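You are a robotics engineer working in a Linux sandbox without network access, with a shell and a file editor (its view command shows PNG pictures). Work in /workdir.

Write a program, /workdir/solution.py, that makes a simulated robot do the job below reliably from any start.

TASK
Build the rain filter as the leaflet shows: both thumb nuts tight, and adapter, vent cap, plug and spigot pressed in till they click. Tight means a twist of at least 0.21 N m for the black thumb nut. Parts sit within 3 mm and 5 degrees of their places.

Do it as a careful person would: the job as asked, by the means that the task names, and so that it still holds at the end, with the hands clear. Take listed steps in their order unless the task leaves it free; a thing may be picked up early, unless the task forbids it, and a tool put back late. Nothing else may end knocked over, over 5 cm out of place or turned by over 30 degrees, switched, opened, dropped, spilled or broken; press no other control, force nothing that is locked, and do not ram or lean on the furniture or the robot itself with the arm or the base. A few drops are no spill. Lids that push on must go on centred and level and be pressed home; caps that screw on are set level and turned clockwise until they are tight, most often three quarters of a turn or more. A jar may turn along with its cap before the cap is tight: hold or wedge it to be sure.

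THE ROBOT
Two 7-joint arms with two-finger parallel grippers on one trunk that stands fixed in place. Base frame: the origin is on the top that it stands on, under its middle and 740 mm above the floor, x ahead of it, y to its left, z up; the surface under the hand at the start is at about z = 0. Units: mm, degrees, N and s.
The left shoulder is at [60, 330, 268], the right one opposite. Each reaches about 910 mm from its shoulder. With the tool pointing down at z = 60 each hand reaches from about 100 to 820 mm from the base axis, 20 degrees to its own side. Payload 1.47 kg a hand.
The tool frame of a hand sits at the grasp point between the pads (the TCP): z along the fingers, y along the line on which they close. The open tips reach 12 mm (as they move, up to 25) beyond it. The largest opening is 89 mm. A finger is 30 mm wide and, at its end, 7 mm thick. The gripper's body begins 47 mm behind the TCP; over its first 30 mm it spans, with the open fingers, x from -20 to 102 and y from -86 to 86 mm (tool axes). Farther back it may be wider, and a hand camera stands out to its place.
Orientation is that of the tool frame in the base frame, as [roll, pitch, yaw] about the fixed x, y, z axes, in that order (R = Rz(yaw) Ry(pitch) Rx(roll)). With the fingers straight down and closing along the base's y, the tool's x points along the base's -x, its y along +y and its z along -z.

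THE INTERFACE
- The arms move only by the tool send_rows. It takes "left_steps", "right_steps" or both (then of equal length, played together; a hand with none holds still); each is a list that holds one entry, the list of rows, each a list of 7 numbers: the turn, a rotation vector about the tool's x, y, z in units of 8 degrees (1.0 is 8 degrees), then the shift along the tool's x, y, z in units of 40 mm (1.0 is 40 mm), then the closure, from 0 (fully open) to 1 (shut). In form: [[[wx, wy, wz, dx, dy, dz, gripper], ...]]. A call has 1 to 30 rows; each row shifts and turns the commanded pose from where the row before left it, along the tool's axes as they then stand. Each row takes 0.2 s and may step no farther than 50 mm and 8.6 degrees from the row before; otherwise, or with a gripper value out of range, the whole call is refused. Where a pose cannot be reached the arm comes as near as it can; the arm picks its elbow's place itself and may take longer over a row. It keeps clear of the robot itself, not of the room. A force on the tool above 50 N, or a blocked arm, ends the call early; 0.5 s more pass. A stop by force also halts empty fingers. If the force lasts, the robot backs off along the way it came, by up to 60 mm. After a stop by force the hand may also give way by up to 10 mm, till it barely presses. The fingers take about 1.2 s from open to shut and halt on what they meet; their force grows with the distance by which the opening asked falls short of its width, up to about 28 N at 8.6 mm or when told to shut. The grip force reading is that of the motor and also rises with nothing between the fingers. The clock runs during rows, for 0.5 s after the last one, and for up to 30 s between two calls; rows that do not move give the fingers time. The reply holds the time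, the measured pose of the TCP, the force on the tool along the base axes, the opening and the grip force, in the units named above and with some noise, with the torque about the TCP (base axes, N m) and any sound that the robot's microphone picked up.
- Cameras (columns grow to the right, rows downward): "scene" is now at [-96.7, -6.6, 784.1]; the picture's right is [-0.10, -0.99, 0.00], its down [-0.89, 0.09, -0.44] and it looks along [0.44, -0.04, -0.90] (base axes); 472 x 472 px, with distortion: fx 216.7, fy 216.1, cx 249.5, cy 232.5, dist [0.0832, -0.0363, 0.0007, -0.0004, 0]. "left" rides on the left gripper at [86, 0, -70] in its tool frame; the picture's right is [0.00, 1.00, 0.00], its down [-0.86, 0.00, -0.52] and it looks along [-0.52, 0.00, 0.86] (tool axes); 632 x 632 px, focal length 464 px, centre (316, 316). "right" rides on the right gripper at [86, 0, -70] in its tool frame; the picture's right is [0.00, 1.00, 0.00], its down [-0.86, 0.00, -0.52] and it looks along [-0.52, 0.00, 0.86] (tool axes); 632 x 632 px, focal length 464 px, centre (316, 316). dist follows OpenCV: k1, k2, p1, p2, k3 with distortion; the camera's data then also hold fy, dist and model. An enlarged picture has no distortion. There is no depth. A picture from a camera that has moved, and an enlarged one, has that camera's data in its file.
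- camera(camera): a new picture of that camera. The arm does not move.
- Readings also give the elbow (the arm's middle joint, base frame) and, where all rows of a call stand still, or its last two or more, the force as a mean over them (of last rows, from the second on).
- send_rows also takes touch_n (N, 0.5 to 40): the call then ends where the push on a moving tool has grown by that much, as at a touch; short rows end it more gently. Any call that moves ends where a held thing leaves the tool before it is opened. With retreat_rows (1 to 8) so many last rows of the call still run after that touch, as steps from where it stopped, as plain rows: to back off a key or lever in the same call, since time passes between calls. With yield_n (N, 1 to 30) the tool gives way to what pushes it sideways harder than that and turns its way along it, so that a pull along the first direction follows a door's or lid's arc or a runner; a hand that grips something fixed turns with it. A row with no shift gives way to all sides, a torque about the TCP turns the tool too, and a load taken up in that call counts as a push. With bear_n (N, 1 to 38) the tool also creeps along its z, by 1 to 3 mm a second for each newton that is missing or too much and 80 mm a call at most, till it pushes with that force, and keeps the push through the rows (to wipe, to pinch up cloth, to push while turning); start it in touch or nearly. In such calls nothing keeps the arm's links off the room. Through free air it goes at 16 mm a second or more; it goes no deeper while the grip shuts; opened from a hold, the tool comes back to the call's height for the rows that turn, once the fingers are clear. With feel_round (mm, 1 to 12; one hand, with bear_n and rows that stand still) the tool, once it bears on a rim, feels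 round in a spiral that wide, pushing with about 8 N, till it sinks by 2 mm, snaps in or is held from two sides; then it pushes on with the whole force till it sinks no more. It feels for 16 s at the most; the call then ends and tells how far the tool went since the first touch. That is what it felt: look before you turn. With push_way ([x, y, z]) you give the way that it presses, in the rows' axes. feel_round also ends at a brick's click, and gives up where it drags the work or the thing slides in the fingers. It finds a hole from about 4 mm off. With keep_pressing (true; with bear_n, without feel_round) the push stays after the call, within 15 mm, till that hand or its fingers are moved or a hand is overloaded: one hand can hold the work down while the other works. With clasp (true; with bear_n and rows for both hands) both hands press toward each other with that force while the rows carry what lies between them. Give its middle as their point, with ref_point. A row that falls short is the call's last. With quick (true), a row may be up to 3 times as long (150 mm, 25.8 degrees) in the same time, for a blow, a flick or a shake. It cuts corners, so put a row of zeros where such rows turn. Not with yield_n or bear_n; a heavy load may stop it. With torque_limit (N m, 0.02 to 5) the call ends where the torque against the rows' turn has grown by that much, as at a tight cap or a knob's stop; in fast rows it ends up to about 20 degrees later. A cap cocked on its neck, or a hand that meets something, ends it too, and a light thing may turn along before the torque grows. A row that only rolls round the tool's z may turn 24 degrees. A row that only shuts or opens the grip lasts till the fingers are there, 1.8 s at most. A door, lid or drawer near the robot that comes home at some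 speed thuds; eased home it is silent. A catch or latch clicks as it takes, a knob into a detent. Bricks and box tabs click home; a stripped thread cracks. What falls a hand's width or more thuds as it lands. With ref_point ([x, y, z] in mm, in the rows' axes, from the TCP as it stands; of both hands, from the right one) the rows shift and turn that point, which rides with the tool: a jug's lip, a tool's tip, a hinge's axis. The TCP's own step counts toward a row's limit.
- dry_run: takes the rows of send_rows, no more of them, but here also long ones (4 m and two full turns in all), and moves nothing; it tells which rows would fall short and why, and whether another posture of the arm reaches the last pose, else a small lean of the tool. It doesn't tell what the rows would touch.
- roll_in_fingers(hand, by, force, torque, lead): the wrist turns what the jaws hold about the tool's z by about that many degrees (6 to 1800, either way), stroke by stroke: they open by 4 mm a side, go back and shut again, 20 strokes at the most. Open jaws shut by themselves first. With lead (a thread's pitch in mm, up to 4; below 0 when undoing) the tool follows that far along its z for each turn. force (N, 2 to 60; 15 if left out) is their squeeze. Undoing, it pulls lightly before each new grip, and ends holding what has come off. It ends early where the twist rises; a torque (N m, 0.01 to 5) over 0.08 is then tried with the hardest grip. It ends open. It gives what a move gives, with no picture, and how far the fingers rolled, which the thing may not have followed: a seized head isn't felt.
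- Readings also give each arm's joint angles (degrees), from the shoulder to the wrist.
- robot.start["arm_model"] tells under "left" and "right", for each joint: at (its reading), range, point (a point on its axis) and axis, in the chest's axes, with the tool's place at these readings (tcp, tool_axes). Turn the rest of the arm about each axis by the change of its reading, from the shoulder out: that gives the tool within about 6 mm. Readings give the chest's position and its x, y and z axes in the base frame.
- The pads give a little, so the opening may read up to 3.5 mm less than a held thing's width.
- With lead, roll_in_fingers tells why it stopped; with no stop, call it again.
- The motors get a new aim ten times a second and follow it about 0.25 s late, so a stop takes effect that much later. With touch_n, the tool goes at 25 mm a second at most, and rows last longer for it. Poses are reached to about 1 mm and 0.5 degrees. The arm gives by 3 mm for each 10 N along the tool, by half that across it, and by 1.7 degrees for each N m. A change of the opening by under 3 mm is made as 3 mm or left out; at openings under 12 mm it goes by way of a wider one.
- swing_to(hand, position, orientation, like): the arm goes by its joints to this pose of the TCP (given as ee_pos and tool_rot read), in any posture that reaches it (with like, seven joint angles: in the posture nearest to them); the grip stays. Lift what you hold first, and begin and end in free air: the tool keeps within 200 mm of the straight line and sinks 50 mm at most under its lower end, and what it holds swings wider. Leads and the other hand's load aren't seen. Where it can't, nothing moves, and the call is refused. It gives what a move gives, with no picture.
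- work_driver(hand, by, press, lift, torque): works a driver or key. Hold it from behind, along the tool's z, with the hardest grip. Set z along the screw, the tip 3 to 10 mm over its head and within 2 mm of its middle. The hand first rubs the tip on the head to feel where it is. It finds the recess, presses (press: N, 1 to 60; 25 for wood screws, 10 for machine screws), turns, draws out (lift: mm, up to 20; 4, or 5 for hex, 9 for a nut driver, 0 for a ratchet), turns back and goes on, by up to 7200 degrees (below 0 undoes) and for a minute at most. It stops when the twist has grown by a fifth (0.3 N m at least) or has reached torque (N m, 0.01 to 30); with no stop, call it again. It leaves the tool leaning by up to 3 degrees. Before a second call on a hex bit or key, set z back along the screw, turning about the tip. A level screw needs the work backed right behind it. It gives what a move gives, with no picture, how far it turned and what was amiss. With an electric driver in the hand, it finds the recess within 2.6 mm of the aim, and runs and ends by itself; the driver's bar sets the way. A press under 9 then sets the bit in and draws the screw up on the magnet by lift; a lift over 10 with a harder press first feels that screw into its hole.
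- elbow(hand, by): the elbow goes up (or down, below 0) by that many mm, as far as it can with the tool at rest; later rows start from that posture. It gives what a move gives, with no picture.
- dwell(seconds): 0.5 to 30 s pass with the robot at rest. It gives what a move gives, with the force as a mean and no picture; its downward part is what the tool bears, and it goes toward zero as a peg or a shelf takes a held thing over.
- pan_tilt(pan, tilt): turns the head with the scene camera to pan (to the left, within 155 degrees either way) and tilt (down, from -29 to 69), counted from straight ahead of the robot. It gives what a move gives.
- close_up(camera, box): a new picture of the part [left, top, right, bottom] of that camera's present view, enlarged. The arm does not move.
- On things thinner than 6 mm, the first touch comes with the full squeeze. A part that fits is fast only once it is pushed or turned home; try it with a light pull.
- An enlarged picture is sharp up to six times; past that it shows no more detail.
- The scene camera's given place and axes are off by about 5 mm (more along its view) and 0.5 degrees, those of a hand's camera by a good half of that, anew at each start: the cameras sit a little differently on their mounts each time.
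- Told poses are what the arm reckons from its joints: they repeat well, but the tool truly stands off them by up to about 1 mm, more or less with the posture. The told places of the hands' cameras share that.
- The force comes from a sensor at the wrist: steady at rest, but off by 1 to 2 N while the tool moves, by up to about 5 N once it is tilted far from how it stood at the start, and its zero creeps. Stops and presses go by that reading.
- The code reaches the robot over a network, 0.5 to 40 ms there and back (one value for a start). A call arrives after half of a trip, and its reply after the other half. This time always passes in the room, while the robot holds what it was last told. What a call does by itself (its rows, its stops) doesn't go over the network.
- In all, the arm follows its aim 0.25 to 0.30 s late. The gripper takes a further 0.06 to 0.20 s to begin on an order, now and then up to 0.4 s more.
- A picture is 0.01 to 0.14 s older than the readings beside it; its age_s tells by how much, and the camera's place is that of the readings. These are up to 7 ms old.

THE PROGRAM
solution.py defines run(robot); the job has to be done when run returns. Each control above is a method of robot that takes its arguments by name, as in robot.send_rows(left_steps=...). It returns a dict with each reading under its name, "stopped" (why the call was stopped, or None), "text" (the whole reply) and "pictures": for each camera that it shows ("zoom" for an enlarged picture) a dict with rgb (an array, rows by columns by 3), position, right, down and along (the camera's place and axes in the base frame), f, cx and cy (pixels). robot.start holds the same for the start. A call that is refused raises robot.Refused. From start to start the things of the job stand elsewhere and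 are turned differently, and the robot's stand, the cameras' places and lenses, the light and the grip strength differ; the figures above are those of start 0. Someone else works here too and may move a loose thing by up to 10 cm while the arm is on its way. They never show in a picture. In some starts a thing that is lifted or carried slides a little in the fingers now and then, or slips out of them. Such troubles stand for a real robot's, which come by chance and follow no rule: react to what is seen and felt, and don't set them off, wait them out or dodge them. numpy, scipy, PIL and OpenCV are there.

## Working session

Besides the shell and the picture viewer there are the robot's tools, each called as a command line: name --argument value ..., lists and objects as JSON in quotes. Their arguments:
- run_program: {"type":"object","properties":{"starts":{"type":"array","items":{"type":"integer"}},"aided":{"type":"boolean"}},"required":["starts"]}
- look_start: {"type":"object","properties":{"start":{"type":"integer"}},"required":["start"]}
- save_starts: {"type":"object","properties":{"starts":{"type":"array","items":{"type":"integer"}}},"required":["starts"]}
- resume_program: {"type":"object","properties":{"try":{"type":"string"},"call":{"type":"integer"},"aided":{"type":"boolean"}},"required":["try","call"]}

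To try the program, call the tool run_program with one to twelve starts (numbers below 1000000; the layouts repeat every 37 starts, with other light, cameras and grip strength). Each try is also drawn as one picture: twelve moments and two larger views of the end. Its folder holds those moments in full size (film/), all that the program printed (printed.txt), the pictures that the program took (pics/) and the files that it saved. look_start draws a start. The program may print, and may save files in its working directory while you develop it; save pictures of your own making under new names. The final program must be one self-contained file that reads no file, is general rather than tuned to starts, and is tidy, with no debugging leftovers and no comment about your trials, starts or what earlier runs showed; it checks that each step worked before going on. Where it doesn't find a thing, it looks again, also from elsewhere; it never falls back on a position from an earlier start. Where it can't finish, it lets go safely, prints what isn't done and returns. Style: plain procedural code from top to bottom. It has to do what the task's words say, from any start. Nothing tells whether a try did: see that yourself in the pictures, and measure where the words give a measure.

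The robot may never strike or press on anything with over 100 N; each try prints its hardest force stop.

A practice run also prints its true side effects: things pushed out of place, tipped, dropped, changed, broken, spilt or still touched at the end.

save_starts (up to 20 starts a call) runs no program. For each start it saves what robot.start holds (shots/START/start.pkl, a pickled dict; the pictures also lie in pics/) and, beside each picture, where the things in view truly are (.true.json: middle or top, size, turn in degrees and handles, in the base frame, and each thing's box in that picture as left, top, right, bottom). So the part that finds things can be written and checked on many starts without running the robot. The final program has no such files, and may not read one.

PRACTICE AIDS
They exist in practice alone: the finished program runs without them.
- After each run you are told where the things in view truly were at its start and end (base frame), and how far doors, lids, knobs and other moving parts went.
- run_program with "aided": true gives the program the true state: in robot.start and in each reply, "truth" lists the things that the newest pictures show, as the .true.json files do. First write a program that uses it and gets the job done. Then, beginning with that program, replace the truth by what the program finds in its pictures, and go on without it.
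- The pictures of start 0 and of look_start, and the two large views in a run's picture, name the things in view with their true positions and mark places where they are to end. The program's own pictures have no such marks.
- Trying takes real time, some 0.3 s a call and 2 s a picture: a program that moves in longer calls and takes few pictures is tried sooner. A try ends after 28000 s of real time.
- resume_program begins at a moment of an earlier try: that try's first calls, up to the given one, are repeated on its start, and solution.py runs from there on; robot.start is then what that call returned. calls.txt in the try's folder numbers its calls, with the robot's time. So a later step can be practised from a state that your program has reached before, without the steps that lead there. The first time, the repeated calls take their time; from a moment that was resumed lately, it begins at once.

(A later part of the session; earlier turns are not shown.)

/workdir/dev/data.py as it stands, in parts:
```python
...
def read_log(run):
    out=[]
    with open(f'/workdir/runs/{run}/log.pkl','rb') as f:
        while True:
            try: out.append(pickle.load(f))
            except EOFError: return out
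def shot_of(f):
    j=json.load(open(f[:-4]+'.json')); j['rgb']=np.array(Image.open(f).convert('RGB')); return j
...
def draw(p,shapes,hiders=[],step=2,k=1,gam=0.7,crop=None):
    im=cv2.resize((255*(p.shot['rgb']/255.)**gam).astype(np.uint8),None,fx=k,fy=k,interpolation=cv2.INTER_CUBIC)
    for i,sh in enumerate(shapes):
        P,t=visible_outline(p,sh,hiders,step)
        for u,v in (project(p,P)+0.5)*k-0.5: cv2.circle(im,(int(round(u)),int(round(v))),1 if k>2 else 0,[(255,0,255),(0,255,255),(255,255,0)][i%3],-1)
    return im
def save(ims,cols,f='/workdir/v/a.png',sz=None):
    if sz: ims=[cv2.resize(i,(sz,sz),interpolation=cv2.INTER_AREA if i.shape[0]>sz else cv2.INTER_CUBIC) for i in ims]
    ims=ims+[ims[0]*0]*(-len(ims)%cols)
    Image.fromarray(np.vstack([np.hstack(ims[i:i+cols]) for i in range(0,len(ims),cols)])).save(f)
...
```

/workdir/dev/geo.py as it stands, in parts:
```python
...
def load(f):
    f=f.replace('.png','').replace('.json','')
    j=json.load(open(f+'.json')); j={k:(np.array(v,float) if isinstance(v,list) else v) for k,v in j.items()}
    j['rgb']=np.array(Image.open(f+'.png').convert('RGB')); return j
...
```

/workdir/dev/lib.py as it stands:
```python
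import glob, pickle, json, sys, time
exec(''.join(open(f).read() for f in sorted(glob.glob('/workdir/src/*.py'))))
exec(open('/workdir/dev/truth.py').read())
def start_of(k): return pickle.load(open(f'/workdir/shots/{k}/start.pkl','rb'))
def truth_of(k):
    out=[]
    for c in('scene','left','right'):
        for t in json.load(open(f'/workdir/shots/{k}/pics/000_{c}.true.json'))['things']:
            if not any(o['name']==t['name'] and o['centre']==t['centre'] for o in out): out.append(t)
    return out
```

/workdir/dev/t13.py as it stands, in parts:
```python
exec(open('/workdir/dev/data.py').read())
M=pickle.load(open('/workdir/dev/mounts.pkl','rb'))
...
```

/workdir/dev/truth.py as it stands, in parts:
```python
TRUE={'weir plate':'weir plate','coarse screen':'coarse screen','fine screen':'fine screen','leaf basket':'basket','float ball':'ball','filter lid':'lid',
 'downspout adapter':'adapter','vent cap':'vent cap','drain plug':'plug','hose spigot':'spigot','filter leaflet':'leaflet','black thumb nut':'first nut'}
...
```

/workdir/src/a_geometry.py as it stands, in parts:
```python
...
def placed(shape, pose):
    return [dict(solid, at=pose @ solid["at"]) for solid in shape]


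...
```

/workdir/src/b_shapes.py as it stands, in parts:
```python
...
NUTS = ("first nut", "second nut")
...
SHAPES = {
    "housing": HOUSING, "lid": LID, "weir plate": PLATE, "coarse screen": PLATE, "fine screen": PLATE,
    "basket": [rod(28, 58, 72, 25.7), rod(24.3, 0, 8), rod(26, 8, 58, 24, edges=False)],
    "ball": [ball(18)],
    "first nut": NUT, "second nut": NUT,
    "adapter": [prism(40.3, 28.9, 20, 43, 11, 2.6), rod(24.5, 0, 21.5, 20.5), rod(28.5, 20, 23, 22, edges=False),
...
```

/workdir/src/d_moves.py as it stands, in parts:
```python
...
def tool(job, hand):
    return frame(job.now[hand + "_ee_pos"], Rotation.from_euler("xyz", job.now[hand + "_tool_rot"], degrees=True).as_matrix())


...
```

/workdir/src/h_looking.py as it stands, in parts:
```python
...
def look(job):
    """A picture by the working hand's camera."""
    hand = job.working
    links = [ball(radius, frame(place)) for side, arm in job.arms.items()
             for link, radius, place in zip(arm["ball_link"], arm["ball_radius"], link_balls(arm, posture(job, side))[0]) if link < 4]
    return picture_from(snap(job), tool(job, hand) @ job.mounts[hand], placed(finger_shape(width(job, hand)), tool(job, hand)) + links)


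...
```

```bash
cd /workdir && python3 dev/calls.py 015_start0 338 384 "zzz" | cut -c1-215
```

```text
338 444 r 9r [ 0.1 -0.2 -0.1] [ 0.8  0.4 24.8] g38 {'touch_n': 5.0} | [260.1  78.  138.3] F [0.2 0.6 0.2] T [-0.09, 0.02, 0.01] w 38.4 0.0  
339 448 r 9r [   0.     0.  -125.1] [0. 0. 0.] g20  | [259.8  78.  137.5] F [0.3 0.9 0.1] T [-0.06, 0.02, -0.01] w 29.6 23.2  
340 451 r 12r [  0.    0.  239.2] [0.  0.  1.6] g20 {'torque_limit': 0.15} | [259.9  78.  136.7] F [-0.3  0.   3. ] T [-0.09, 0.0, 0.0] w 29.1 23.3  
341 452 r 1r [0. 0. 0.] [ 0.   0.  -0.8] g38  | [259.9  78.  136.6] F [0.2 0.5 0.1] T [-0.07, 0.04, 0.0] w 38.4 0.1  
342 456 r 14r [   0.     0.  -239.2] [0. 0. 0.] g20  | [259.8  78.2 136.6] F [0.1 0.6 0.1] T [-0.08, 0.02, -0.03] w 29.1 24.9  
343 460 r 11r [  0.    0.  238.7] [0.  0.  1.6] g20 {'torque_limit': 0.15} | [259.8  78.  135.8] F [-0.8 -0.7  3.3] T [0.09, -0.04, 0.03] w 29.1 24.6  
344 461 r 1r [0. 0. 0.] [ 0.   0.  -0.8] g38  | [259.8  77.9 135.8] F [0.4 0.6 0.2] T [-0.08, 0.05, 0.0] w 38.4 0.1  
345 465 r 13r [   0.     0.  -238.9] [0. 0. 0.] g20  | [259.9  78.1 136. ] F [0.1 0.1 0.3] T [-0.09, 0.01, -0.02] w 29.1 22.0  
346 468 r 12r [  0.   0. 239.] [0.  0.  1.6] g20 {'torque_limit': 0.15} | [259.6  78.  135.1] F [-0.4  0.1  2.9] T [-0.06, 0.05, 0.02] w 29.1 22.6  
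347 469 r 1r [0. 0. 0.] [ 0.   0.  -0.8] g38  | [259.6  78.  135. ] F [0.2 0.7 0.2] T [-0.09, 0.04, -0.01] w 38.4 0.0  
348 474 r 14r [   0.     0.  -239.3] [0. 0. 0.] g20  | [259.4  78.  134.9] F [0.2 0.3 0.3] T [-0.09, 0.03, 0.0] w 29.1 22.0  
349 476 r 12r [  0.    0.  239.1] [0.  0.  1.6] g20 {'torque_limit': 0.15} | [260.   77.7 134. ] F [ 0.1 -0.2  2.9] T [-0.07, 0.02, 0.02] w 29.1 27.4  
350 477 r 1r [0. 0. 0.] [ 0.   0.  -0.8] g38  | [259.5  78.4 133.2] F [0.4 0.4 0.2] T [-0.06, 0.05, -0.01] w 38.4 0.1  
351 481 r 14r [   0.     0.  -239.3] [0. 0. 0.] g20  | [259.6  78.1 133.5] F [0.2 0.4 0.3] T [-0.05, 0.04, 0.01] w 28.8 22.3  
352 484 r 11r [  0.    0.  238.8] [0.  0.  1.6] g20 {'torque_limit': 0.15} | [259.7  77.9 132.7] F [-0.2  0.1  2.9] T [-0.12, 0.06, 0.04] w 28.8 21.9  
353 485 r 1r [0. 0. 0.] [ 0.   0.  -0.8] g38  | [259.9  77.3 132.1] F [0.3 0.6 0.3] T [-0.08, 0.05, 0.01] w 38.4 0.1  
354 490 r 14r [   0.    0. -239.] [0. 0. 0.] g20  | [259.9  77.8 132.5] F [0.3 1.1 0.3] T [-0.06, 0.05, 0.01] w 28.8 22.0  
355 492 r 11r [  0.    0.  238.8] [0.  0.  1.6] g20 {'torque_limit': 0.15} | [259.9  77.9 131.5] F [-0.3  0.   3. ] T [-0.07, 0.06, 0.02] w 28.8 22.4  
356 494 r 1r [0. 0. 0.] [ 0.   0.  -0.8] g38  | [259.9  77.9 131.4] F [0.3 0.5 0.2] T [-0.06, 0.04, 0.0] w 38.4 0.0  
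357 497 r 13r [   0.     0.  -238.9] [0. 0. 0.] g20  | [259.7  77.8 131.9] F [0.1 1.1 0.2] T [-0.05, 0.06, 0.01] w 29.1 22.3  
358 500 r 12r [  0.   0. 239.] [0.  0.  1.6] g20 {'torque_limit': 0.15} | [260.   77.7 131.1] F [-1.6 -0.9  4.9] T [-0.09, 0.06, 0.02] w 29.1 22.5  
359 502 r 1r [0. 0. 0.] [ 0.   0.  -0.8] g38  | [260.   77.7 129.9] F [0.3 0.6 0.3] T [-0.06, 0.05, 0.0] w 38.4 0.0  
360 506 r 13r [   0.     0.  -238.8] [0. 0. 0.] g20  | [259.5  78.  130.6] F [0.3 0.5 0.3] T [-0.08, 0.04, 0.02] w 29.1 22.6  
361 509 r 11r [  0.    0.  238.1] [0.  0.  0.8] g20 {'torque_limit': 0.15} | [259.7  77.7 129.9] F [0.  0.  0.2] T [0.08, -0.02, -0.02] w 29.1 22.5  
362 510 r 1r [0. 0. 0.] [ 0.   0.  -0.8] g38  | [259.5  78.  130.8] F [0.2 0.6 0. ] T [-0.06, 0.03, 0.01] w 38.4 0.1  
363 514 r 13r [   0.     0.  -238.3] [0. 0. 0.] g20  | [259.8  78.2 130.5] F [ 0.4 -0.1  0.5] T [-0.07, 0.02, 0.02] w 29.1 22.6  
364 517 r 11r [  0.    0.  238.3] [0.  0.  0.8] g20 {'torque_limit': 0.15} | [259.4  78.6 129.5] F [0.5 0.3 0.2] T [-0.03, 0.03, 0.02] w 29.1 22.6  
365 518 r 1r [0. 0. 0.] [ 0.   0.  -0.8] g38  | [259.4  78.5 130.7] F [0.4 0.5 0.1] T [-0.06, 0.04, -0.01] w 38.4 0.1  
366 522 r 13r [   0.     0.  -238.6] [0. 0. 0.] g20  | [260.2  78.1 130.5] F [0.2 0.4 0.3] T [-0.06, 0.03, -0.02] w 29.6 25.1  
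367 523 r 11r [  0.    0.  238.7] [0.  0.  0.8] g20 {'torque_limit': 0.15} | [260.3  78.  130.3] F [ 1.1 -0.1  0.7] T [0.08, 0.07, -0.07] w 29.1 25.1  stopped in row 4 (right hand): the torque grew by the amount ask
368 525 r 4r [  0.    0.  -13.7] [0. 0. 0.] g0  | [259.9  78.1 130.2] F [0.3 0.3 0.4] T [-0.17, -0.06, -0.01] w 30.0 28.0  
369 526 r 3r [0. 0. 8.] [0. 0. 0.] g0  | [259.9  78.  130.1] F [0.4 0.5 0.3] T [-0.04, 0.04, 0.22] w 29.6 27.9  
370 528 r 3r [0. 0. 8.] [0. 0. 0.] g0  | [259.6  78.  130.2] F [0.5 0.6 0.2] T [-0.12, 0.0, 0.33] w 28.8 27.4  
371 529 r 3r [0. 0. 8.] [0. 0. 0.] g0  | [260.1  77.9 130.2] F [ 0.1 -0.6  0.4] T [0.09, 0.01, 0.42] w 29.1 27.7  
372 530 r 3r [0. 0. 8.] [0. 0. 0.] g0  | [260.1  77.8 130.1] F [0.2 0.1 0.4] T [-0.21, 0.11, 0.37] w 29.6 28.0  
373 531 r 3r [0. 0. 8.] [0. 0. 0.] g0  | [259.8  77.9 130.1] F [0.8 2.7 0.3] T [-0.05, 0.04, 0.28] w 30.0 27.9  
374 534 r 5r [  0.    0.  -39.3] [0. 0. 0.] g0  | [260.8  78.2 130.7] F [1.1 0.1 0.5] T [0.04, -0.03, -0.04] w 29.6 27.5  
375 535 r 3r [0. 0. 8.] [0. 0. 0.] g0  | [260.3  78.1 130.6] F [0.3 0.2 0.5] T [-0.1, 0.05, 0.28] w 30.0 28.4  
376 536 r 3r [0. 0. 8.] [0. 0. 0.] g0  | [259.8  77.9 130.5] F [0.5 0.1 0.2] T [-0.04, 0.06, 0.15] w 29.6 28.2  
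377 537 r 3r [0. 0. 8.] [0. 0. 0.] g0  | [259.6  77.9 130.5] F [0.4 0.5 0.3] T [0.07, -0.03, 0.38] w 29.1 27.9  
378 538 r 3r [0. 0. 8.] [0. 0. 0.] g0  | [259.9  77.8 130.4] F [-0.3 -1.5  1.4] T [-0.01, -0.01, 0.35] w 29.6 27.8  
379 539 r 3r [0. 0. 8.] [0. 0. 0.] g0  | [259.7  77.9 130.4] F [ 0.1 -0.1  0.4] T [0.04, -0.02, 0.26] w 30.0 27.9  
380 540 r 3r [0. 0. 8.] [0. 0. 0.] g0  | [259.6  77.9 130.4] F [-2.1 -0.2  0.2] T [-0.01, 0.01, 0.1] w 29.6 28.1  
381 542 r 3r [0. 0. 8.] [0. 0. 0.] g0  | [259.9  77.6 130.3] F [ 0.  -0.1  0.3] T [-0.08, 0.07, 0.51] w 29.1 27.8  
382 543 r 1r [0. 0. 0.] [0. 0. 0.] g38  | [259.9  77.6 130.3] F [0.2 0.2 0.2] T [-0.05, 0.06, -0.01] w 38.4 0.1  
383 544 r 4r [0. 0. 0.] [  0.   0. -60.] g38  | [260.5  77.8 190.5] F [0.2 0.4 0.2] T [-0.05, 0.02, -0.01] w 38.4 0.1  
384 camera
```

```bash
cd /workdir && for s in 2 5; do echo "--- $s"; grep -E "MOUNT|!!|took|hold|feel short [5-9]|feel short [0-9][0-9]|NONE|search" runs/015_start$s/printed.txt | head -75 | cut -c1-110; done
```

```text
--- 2
[76 102s] == MOUNT basket
[94 141s]   took w=54.8 at [172.9 -32.7 106.4] err [-0.1  0.3 -0.6] tilt 0/0
[98 145s]   hold [0.7 0.  0. ] at [259.4 -87.1 140.7] err [-0.6 -0.1 -0.3] tilt 0/0
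[103 150s]   hold [0.7 0.  0. ] at [258.8 -88.5  74.3] err [-0.2 -0.5 -0.7] tilt 0/0
[112 160s] == MOUNT ball
[124 175s]   took w=36.1 at [ 453.6 -346.9   87.7] err [-0.4  0.1 -0.3] tilt 0/0
[129 180s]   hold [0.7 0.1 0. ] at [ 259.7 -242.2  126.5] err [-0.3 -0.2 -0.5] tilt 16/16
[132 182s]   hold [0.7 0.1 0. ] at [ 259.7 -241.4   70.2] err [-0.3 -0.4  0.2] tilt 16/16
[141 192s] == MOUNT weir plate
[157 209s]   took w=5.9 at [365.2  99.6 114.8] err [ 0.2 -0.4 -0.2] tilt 1/0
[161 214s]   hold [0.5 0.  0. ] at [ 259.3 -139.6  155.7] err [0.3 0.4 5.7] tilt 0/1
[165 217s]   hold [0.5 2.4 1.4] at [ 258.3 -139.9  133.8] err [0.3 0.1 2.8] tilt 2/1
[171 228s]   feel short 7.8 F [-0.2 -1.2  0.8] 
[181 255s] == MOUNT coarse screen
[198 273s]   took w=5.9 at [366.3  57.9 114.8] err [ 1.3 -0.1 -0.2] tilt 1/0
[201 276s]   hold [0.6 0.  0.1] at [ 260.3 -169.1  155.8] err [ 0.3 -0.1  0.8] tilt 0/0
[206 282s]   hold [0.6 0.  0.1] at [ 259.7 -169.3  136.4] err [ 0.7 -0.3  0.4] tilt 0/1
[215 296s] == MOUNT fine screen
[235 325s]   took w=5.9 at [367.  142.4 116. ] err [2.  0.4 2. ] tilt 2/1
[241 332s]   hold [0.5 1.8 0.8] at [ 258.6 -198.5  154.2] err [1.6 0.5 0.2] tilt 1/2
[244 335s]   hold [0.6 0.  0. ] at [ 259.9 -199.5  135.9] err [0.9 0.5 0.9] tilt 0/1
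[250 342s]   feel short 78.9 F [0.5 0.6 0.4] 
[255 363s]   !! put: it does not go in
[259 370s]   !! check_hold: it has slid in the fingers
[259 370s]   !! put: it has slid in the fingers
[262 376s]   !! check_hold: it has slid in the fingers
[262 376s]   !! put: it has slid in the fingers
[265 379s]   hold [0.5 0.  0. ] at [ 259.9 -199.2  155.4] err [-0.1 -0.2 -6.6] tilt 0/1
[267 380s]   hold [0.5 0.  0. ] at [ 260.  -199.5  135.8] err [ 0.   0.5 -6.2] tilt 0/2
[277 396s] == MOUNT lid
[289 412s]   took w=12.1 at [ 390.6 -159.2  132.7] err [ 0.6  0.8 -0.3] tilt 0/0
[293 415s]   hold [0.7 0.1 0. ] at [ 260.8 -159.5  153. ] err [-0.2  0.5 -1. ] tilt 0/0
[295 416s]   hold [0.7 0.  0. ] at [ 259.9 -159.6  133.1] err [-0.1  0.4 -0.9] tilt 0/0
[304 427s] == MOUNT first nut
[326 459s]   took w=28.8 at [ 469.6 -269.3   78.6] err [ 0.6 -0.3 -0.4] tilt 0/0
[328 462s]   hold [0.5 0.  0. ] at [260.7 -21.5 150.2] err [-0.3  0.5  0.2] tilt 0/0
[331 465s]   hold [0.5 0.  0. ] at [260.2 -22.7 127.8] err [ 0.2  0.3 -0.2] tilt 0/0
[401 591s] == MOUNT second nut
[422 623s]   took w=29.3 at [ 133.6 -111.5   78.3] err [-0.4  0.5  0.3] tilt 0/0
[426 628s]   hold [0.5 1.9 0.2] at [ 260.3 -297.7  151.1] err [ 0.3  1.3 -0.9] tilt 0/1
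[431 632s]   hold [0.5 0.  0. ] at [ 260.4 -297.5  127.2] err [ 0.4  1.5 -0.8] tilt 0/1
[437 639s]   feel short 10.0 F [ 0.1  1.5 -0.2] 
[500 763s] == MOUNT adapter
[521 798s]   took w=58.1 at [121.7 139.9  91.4] err [ 0.7 -0.1 -0.6] tilt 0/0
[528 806s]   hold [0.4 0.1 0.1] at [259.7 -86.8 159.2] err [-0.3  0.2 -0.8] tilt 0/0
[531 809s]   hold [0.4 0.  0. ] at [259.5 -87.7 143.7] err [ 0.5  0.3 -0.3] tilt 0/0
[564 851s] == MOUNT vent cap
[583 871s]   took w=23.5 at [ 345.8 -407.5   87.8] err [-0.2  0.5 -0.2] tilt 0/0
[585 873s]   hold [0.6 1.9 0.6] at [ 259.3 -241.1  144. ] err [-1.7  0.9 -2. ] tilt 1/0
[587 874s]   hold [0.6 0.1 0. ] at [ 259.3 -240.8  126. ] err [-1.7  0.2 -2. ] tilt 0/0
[593 881s]   feel short 8.5 F [-1.4  1.8 -0.3] 
[632 942s] == MOUNT plug
[649 965s]   took w=25.5 at [ 291.8 -402.    89.2] err [ 0.8 -0.  -0.8] tilt 90/90
[655 972s]   hold [0.6 0.  0.1] at [168.3 -87.2  42. ] err [ 1.3  0.8 -1. ] tilt 90/90
[659 975s]   hold [0.6 0.  0.1] at [175.8 -87.9  41.7] err [ 1.8  1.1 -0.3] tilt 90/90
[695 1017s] == MOUNT spigot
[716 1050s]   took w=25.3 at [ 231.5 -464.    95.2] err [-0.5  1.  -0.8] tilt 90/90
[721 1057s]   hold [0.4 0.  0.1] at [ 159.8 -241.6   59.9] err [-1.2 -0.6 -0.1] tilt 90/90
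[723 1059s]   hold [0.4 0.  0.1] at [ 167.7 -242.1   59.6] err [-1.3 -0.1 -0.4] tilt 90/90
[729 1067s]   feel short 7.9 F [ 0.4 -0.3 -1.1] 
[734 1082s]   !! check_seat: it does not sit in its place
[751 1111s]   !! take: it lies otherwise than it seemed to
[751 1111s]   !! plan_fetch: no hand can take it
[751 1111s]   !! plan_fetch: no hand can take it
[751 1111s]   !! plan_fetch: no hand can take it
[751 1111s]   !! plan_fetch: no hand can take it
[751 1111s]   !! plan_fetch: no hand can take it
[751 1111s]   !! plan_fetch: no hand can take it
[751 1111s]   !! plan_fetch: no hand can take it
[751 1111s]   !! plan_fetch: no hand can take it
[751 1111s]   !! mount: the spigot could not be fitted
--- 5
[77 100s] == MOUNT basket
[95 142s]   took w=55.7 at [101.7 149.7 105.8] err [-0.3 -0.3 -0.2] tilt 0/0
[98 145s]   hold [0.6 0.  0. ] at [260.8  13.3 140.7] err [-0.2 -0.7 -0.3] tilt 0/0
[102 148s]   hold [0.6 0.  0. ] at [260.4  12.2  75.1] err [-0.6  0.2  0.1] tilt 0/0
[111 159s] == MOUNT ball
[133 194s]   took w=36.1 at [ 176.8 -226.4   86.6] err [-0.2  0.6 -0.4] tilt 10/0
[136 196s]   hold [0.7 1.1 0. ] at [ 260.1 -141.1  125.5] err [ 0.1  0.9 -0.5] tilt 0/10
[139 198s]   hold [0.5 0.1 0. ] at [ 259.4 -141.1   70.1] err [-0.6  0.9 -0.9] tilt 0/10
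[148 208s] == MOUNT weir plate
[163 226s]   took w=6.0 at [365.  201.4 114.4] err [0.  0.4 0.4] tilt 0/0
[166 229s]   hold [0.5 0.  0. ] at [259.9 -39.2 156.1] err [-0.1 -0.2  0.1] tilt 0/0
[171 234s]   hold [0.5 0.1 0. ] at [258.8 -40.7 135.5] err [-0.2  0.3 -0.5] tilt 0/0
[180 248s] == MOUNT coarse screen
[193 261s]   took w=6.0 at [364.6 158.3 114.8] err [-0.4 -0.7 -0.2] tilt 0/0
[198 267s]   hold [0.5 0.1 0.1] at [259.3 -69.5 155.7] err [ 0.3  0.5 -0.3] tilt 0/0
[203 271s]   hold [0.5 0.  0.1] at [259.8 -69.5 136.6] err [-0.2  0.5 -0.4] tilt 0/0
[212 285s] == MOUNT fine screen
[224 298s]   took w=6.0 at [365.9 242.  116.8] err [0.9 0.  2.8] tilt 1/0
[231 306s]   hold [0.4 0.1 0.1] at [259.2 -99.8 156.6] err [1.2 0.2 2.6] tilt 0/1
[236 311s]   hold [0.5 0.1 0.1] at [258.7 -99.1 136.2] err [ 0.7 -0.1  2.2] tilt 0/0
[242 317s]   feel short 80.8 F [0.6 0.4 0.2] 
[247 330s] == MOUNT lid
[263 348s]   took w=12.0 at [390.3 -59.1 133.2] err [ 0.3  0.9 -0.8] tilt 0/0
[268 354s]   hold [0.7 0.1 0. ] at [259.8 -60.  153.4] err [-0.2  1.  -0.6] tilt 0/0
[270 355s]   hold [0.7 0.  0. ] at [259.  -59.7 134. ] err [ 0.   0.3 -1. ] tilt 0/0
[279 366s] == MOUNT first nut
[299 400s]   !! take: the fingers did not close on it
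[305 407s]   !! take: it lies otherwise than it seemed to
[317 421s]   took w=29.9 at [ 422.2 -492.    78.4] err [ 0.2  0.  -0.6] tilt 1/0
[320 425s]   hold [0.4 0.  0. ] at [260.1  79.  151.1] err [0.1 0.  0.1] tilt 0/0
[325 429s]   hold [0.4 0.  0. ] at [260.5  78.3 127.5] err [-0.5  0.3 -0.5] tilt 0/0
[390 551s] == MOUNT second nut
[408 581s]   took w=29.9 at [ 148.6 -147.1   78.3] err [ 0.6 -0.1  0.3] tilt 0/0
[415 588s]   hold [0.5 0.  0. ] at [ 258.9 -197.8  149.1] err [-0.1  0.2  0.1] tilt 0/0
[417 590s]   hold [0.4 0.  0. ] at [ 259.3 -197.   127.8] err [-0.7  0.  -0.2] tilt 0/0
[488 716s] == MOUNT adapter
[511 750s]   took w=58.0 at [255.5 247.8  91.8] err [-0.5  0.8 -0.2] tilt 0/0
[516 755s]   hold [0.4 0.1 0. ] at [258.5  13.2 159.9] err [ 0.5 -0.8 -0.1] tilt 1/1
[519 758s]   hold [0.4 0.  0. ] at [259.4  12.2 142.9] err [ 0.4  0.2 -0.1] tilt 1/1
[541 786s]   feel short 5.3 F [-0.3 -1.2  0.9] 
[558 809s]   !! press: the hand was stopped: stopped in row 2 (right hand): the held thing left the tool; the 
[580 838s]   !! press: it did not click
[608 883s]   !! press: it did not click
[632 914s]   !! press: it did not click
[658 950s]   !! press: the hand was stopped: stopped in row 2 (left hand): the held thing left the tool; the c
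[681 978s]   !! press: the hand was stopped: stopped in row 2 (left hand): the held thing left the tool; the c
[690 989s]   !! press: the hand was stopped: stopped in row 2 (left hand): the force on the tool passed its li
[709 1011s]   !! press: it did not click
[734 1049s]   !! press: it did not click
[751 1069s]   !! press: it did not click
[751 1069s]   !! mount: the adapter could not be fitted
```

```bash
cd /workdir && python3 dev/calls.py 015_start2 166 180 "weir" | cut -c1-330; python3 dev/calls.py 015_start2 247 258 "fine" | cut -c1-330; python3 dev/calls.py 015_start5 240 245 "fine" | cut -c1-330;  python3 - <<'EOF'
exec(open('dev/data.py').read())
for run,ns in(('015_start2',(172,251)),('015_start5',(243,))):
  for n,name,a,r in read_log(run):
    if n in ns: print(n,r['stopped'], '|', r['text'][r['text'].index('head pan'):])
EOF
```

```text
166 218 r 2r [ 0.1  1.7 -0.1] [ 0.1 -0.2 -2.2] g0  | [ 260.3 -140.6  180.7] F [ 0.3  0.  -0.3] T [-0.01, 0.05, -0.02] w 5.9 26.7   ([261.0, -140.0, 133.0], 1, -90)
167 219 r 2r [ 0.   0.  -0.1] [-0.5 -0.9 -0.1] g0  | [ 259.8 -139.1  180.5] F [ 0.3  0.1 -0.3] T [-0.03, 0.06, -0.01] w 5.9 27.4   ([260.0, -139.0, 133.0], 1, -90)
168 220 r 2r [ 0.   0.  -0.1] [ 0.   0.6 -0.3] g0  | [ 259.5 -140.1  181.2] F [ 0.4  0.2 -0.6] T [-0.04, 0.07, -0.01] w 5.9 27.5   ([260.0, -140.0, 133.0], 1, -90)
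169 221 r 2r [ 0.   0.  -0.2] [ 0.3 -0.4  0.4] g0  | [ 259.9 -138.9  181.2] F [ 0.6 -0.1 -0.5] T [0.0, 0.1, -0.02] w 5.9 27.4   ([260.0, -139.0, 133.0], 1, -90)
170 222 r 3r [0. 0. 0.] [0. 0. 0.] g0  | [ 259.8 -139.   181.1] F [ 0.5 -0.2 -0.4] T [-0.01, 0.07, -0.01] w 5.9 27.1   ([260.0, -139.0, 133.0], 1, -90)
171 228 r 28r [0.  0.  0.3] [-0.8  0.6 84.3] g0 {'touch_n': 5.0} | [ 260.2 -139.4  104.6] F [-0.2 -1.2  0.8] T [-0.03, 0.15, -0.04] w 5.9 28.0  stopped in row 28 (right hand): the force on the tool changed by as much as was asked; the commanded pose now  ([260.0, -140.0, 57.0], 1, -90)
172 245 r 3r [0. 0. 0.] [0. 0. 0.] g0 {'bear_n': 8, 'feel_round': 3} | [ 259.5 -139.8  103.8] F [ 1.6 -0.6  7. ] T [-0.21, 0.12, -0.03] w 5.9 27.4   ([259.0, -140.0, 56.0], 0, -90)
173 246 r 3r [0. 0. 0.] [ 0.3  0.1 -1.9] g0  | [ 259.4 -139.5  104.1] F [19.  -7.8  1.3] T [-0.12, -0.16, -0.15] w 5.9 27.4   ([260.0, -139.0, 56.0], 0, -90)
174 248 r 3r [0. 0. 0.] [ 4.6  1.9 -0.4] g0  | [ 259.5 -140.   103.8] F [5.6 1.  3. ] T [0.03, -0.26, -0.01] w 5.9 27.6   ([259.0, -140.0, 56.0], 0, -89)
175 249 r 3r [0. 0. 0.] [ 1.3 -0.3 -0.8] g0  | [ 259.5 -140.1  103.8] F [2.1 1.9 2.8] T [0.06, -0.14, 0.0] w 5.9 27.1   ([259.0, -140.0, 56.0], 0, -89)
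176 250 r 3r [0. 0. 0.] [ 0.4 -0.5 -0.8] g0  | [ 259.5 -140.   103.8] F [3.5 0.9 1.6] T [-0.02, -0.26, -0.06] w 5.9 27.7   ([259.0, -140.0, 56.0], 0, -89)
177 251 r 3r [0. 0. 0.] [ 0.8 -0.3 -0.5] g0  | [ 259.5 -140.1  103.8] F [ 1.7  3.2 -0.1] T [0.05, -0.13, -0.13] w 5.9 26.8   ([259.0, -140.0, 56.0], 0, -90)
178 252 r 3r [0. 0. 0.] [ 0.3 -0.8 -0.1] g0  | [ 259.8 -140.   103.9] F [1.2 0.8 0.9] T [0.03, -0.07, -0.07] w 5.9 27.5   ([259.0, -140.0, 56.0], 0, -89)
179 253 r 1r [0. 0. 0.] [0. 0. 0.] g12  | [ 259.5 -139.4  103.1] F [0.6 0.3 0.3] T [-0.03, 0.06, -0.01] w 12.1 0.0   ([259.0, -140.0, 56.0], 0, -90)
180 255 r 5r [0. 0. 0.] [ -0.  -0. -60.] g12  | [ 259.8 -139.2  163.3] F [ 0.3 -0.1 -0.3] T [0.01, 0.05, -0.02] w 12.1 0.1   ([259.0, -140.0, 56.0], 0, -90)
247 338 l 2r [-0.2  0.2 -0.3] [-0.2  0.2  0.5] g0  | [ 259.9 -199.1  179.9] F [ 0.7  0.5 -0.6] T [-0.09, 0.11, 0.0] w 5.9 26.9   ([259.0, -199.0, 135.0], 1, -90)
248 339 l 2r [-0.1 -0.3  0.2] [ 0.3  0.3 -0.2] g0  | [ 260.  -199.8  179.9] F [ 0.7  0.7 -0.6] T [-0.1, 0.1, -0.01] w 5.9 27.1   ([258.0, -201.0, 135.0], 1, -90)
249 340 l 3r [0. 0. 0.] [0. 0. 0.] g0  | [ 259.9 -199.8  179.8] F [ 0.7  0.7 -0.5] T [-0.11, 0.1, -0.01] w 5.9 27.2   ([258.0, -201.0, 135.0], 1, -90)
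250 342 l 28r [ 0.4 -0.2  0.2] [-1.5 -0.7 83.7] g0 {'touch_n': 5.0} | [ 260.4 -200.8  175. ] F [0.5 0.6 0.4] T [-0.06, 0.13, -0.02] w 5.9 26.6  stopped in row 5 (left hand): the force on the tool changed by as much as was asked; the commanded pose now li ([259.0, -201.0, 130.0], 1, -90)
251 359 l 3r [0. 0. 0.] [0. 0. 0.] g0 {'bear_n': 8, 'feel_round': 3} | [ 261.4 -200.4  165.3] F [1.3 0.4 6.9] T [0.12, 0.29, -0.09] w 5.9 26.9   ([255.0, -201.0, 123.0], 12, -88)
252 360 l 3r [0. 0. 0.] [ 0.2  0.1 -1.8] g0  | [ 260.7 -200.7  165.7] F [3.1 0.9 5.6] T [0.03, 0.23, -0.04] w 5.9 27.1   ([255.0, -201.0, 124.0], 11, -88)
253 361 l 3r [0. 0. 0.] [ 0.6 -0.  -1.5] g0  | [ 260.5 -200.6  165.8] F [3.  0.2 4. ] T [-0.01, 0.16, -0.01] w 5.9 27.2   ([255.0, -201.0, 124.0], 11, -88)
254 362 l 3r [0. 0. 0.] [ 0.6  0.2 -1.1] g0  | [ 260.5 -200.6  165.8] F [2.2 0.1 2.6] T [-0.01, 0.15, -0.01] w 5.9 27.4   ([255.0, -201.0, 124.0], 11, -88)
255 363 l 3r [0. 0. 0.] [ 0.4  0.2 -0.8] g0  | [ 260.5 -200.7  165.7] F [1.3 0.2 2. ] T [0.01, 0.2, -0.01] w 5.9 27.1   ([254.0, -201.0, 124.0], 12, -88)
256 365 l 3r [ 0.3 -0.8  1.5] [ -0.5  -1.1 -33.5] g0  | [ 259.  -198.9  198.7] F [ 0.7  0.2 -0.6] T [-0.05, 0.11, -0.01] w 5.9 27.4   ([252.0, -199.0, 157.0], 12, -90)
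257 367 l swing_to  | [ 259.5 -199.5  199.3] F [ 0.7  0.2 -0.4] T [-0.04, 0.09, 0.0] w 5.9 26.9   ([259.0, -193.0, 157.0], 13, 180)
258 370 l swing_to  | [ 259.8 -199.4  199.7] F [ 0.4  0.2 -0.6] T [-0.03, 0.06, 0.0] w 5.9 26.9   ([265.0, -200.0, 158.0], 11, 90)
240 315 l 2r [ 0.3 -0.   0.1] [-0.   0.7  0.7] g0  | [ 260.4 -100.4  178. ] F [ 0.  -0.2 -0.5] T [0.03, 0.0, -0.01] w 6.0 27.4   ([258.0, -100.0, 134.0], 1, -90)
241 316 l 3r [0. 0. 0.] [0. 0. 0.] g0  | [ 260.4 -100.4  178. ] F [ 0.  -0.2 -0.5] T [0.02, 0.0, 0.0] w 6.0 26.6   ([258.0, -100.0, 134.0], 1, -90)
242 317 l 28r [-0.2  0.4 -0. ] [-0.3 -0.3 83.7] g0 {'touch_n': 5.0} | [ 260.4 -100.3  175.1] F [0.6 0.4 0.2] T [0.0, 0.11, -0.01] w 6.0 27.3  stopped in row 4 (left hand): the force on the tool changed by as much as was asked; the commanded pose now li ([258.0, -100.0, 131.0], 1, -90)
243 326 l 3r [0. 0. 0.] [0. 0. 0.] g0 {'bear_n': 8, 'feel_round': 3} | [ 262.2 -100.1  100.3] F [0.2 0.8 3. ] T [0.01, 0.05, 0.02] w 6.0 27.5  stopped in row 3 (left hand): it sank and bears again, or is held from two sides; the commanded pose is now th ([261.0, -100.0, 56.0], 0, -90)
244 327 l 3r [0. 0. 0.] [ 0.1 -0.3 -0.9] g0  | [ 262.2 -100.2  101.3] F [ 0.1  0.1 -0.3] T [0.0, 0.05, 0.0] w 6.0 26.5   ([261.0, -100.0, 57.0], 0, -90)
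245 328 l 1r [0. 0. 0.] [0. 0. 0.] g18  | [ 262.2 -100.2  101.3] F [ 0.3  0.1 -0.2] T [-0.03, 0.07, 0.0] w 17.9 0.2   ([261.0, -100.0, 56.0], 0, -90)
172 None | head pan, tilt: [-18.1, 65.1]
251 None | head pan, tilt: [-18.1, 65.1]
243 stopped in row 3 (left hand): it sank and bears again, or is held from two sides; the commanded pose is now the measured one | head pan, tilt: [-0.6, 57.6]
stopped in row 3 (left hand): it sank and bears again, or is held from two sides; the commanded pose is now the measured one
```

```bash
cd /workdir && cat > dev/states.py <<'EOF'
exec(open('/workdir/dev/data.py').read())
np.set_printoptions(precision=1,suppress=True,linewidth=170)
def read_states(run):
    out={}
    with open(f'/workdir/runs/{run}/states.pkl','rb') as f:
        while True:
            try: n,tag,d=pickle.load(f)
            except EOFError: return out
            out[(n+1) if tag=='look' else (n,tag)]=SimpleNamespace(**d)
class Run:
    def __init__(s,run):
        s.run=run; s.states=read_states(run); s.log=read_log(run)
        fs=sorted(f for f in glob.glob(f'/workdir/runs/{run}/pics/*.png') if not os.path.basename(f).startswith('000'))
        s.files=dict(zip([n for n,name,a,r in s.log if name=='camera'],fs)); s.truth={n:r.get('truth',[]) for n,name,a,r in s.log}
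    def at(s,n):
        job=s.states[n]; shot=shot_of(s.files[n])
        job.robot=SimpleNamespace(camera=lambda camera:{'pictures':{camera:shot}},truth=s.truth[n])
        p=look(job); p.shot=shot; return job,p
def true_of(job,name,near=None):
    c=[t for t in job.robot.truth if TRUE.get(t['name'])==(name if name not in NUTS else 'first nut')]
    return min(c,key=lambda t:np.linalg.norm(np.array(t['centre'])-(0 if near is None else near))) if c else None
EOF
python3 - <<'EOF'
exec(open('dev/states.py').read())
R=Run('015_start5'); print([k for k in R.states if isinstance(k,int) and 205<k<250])
ims=[]
for R,ns in((R,(218,223,236)),(Run('015_start2'),(156,165,244))):
  for n in ns:
    while n not in R.states: n+=1
    job,p=R.at(n)
    name='fine screen' if n>200 else 'weir plate'
    pose=tool(job,job.working)@job.held.pose if job.held else job.places[name]
    ims.append(draw(p,[placed(SHAPES[name],pose)],p.robot,3))
save(ims,3)
EOF
```

```text
[212, 216, 218, 223, 231, 236, 247]
```

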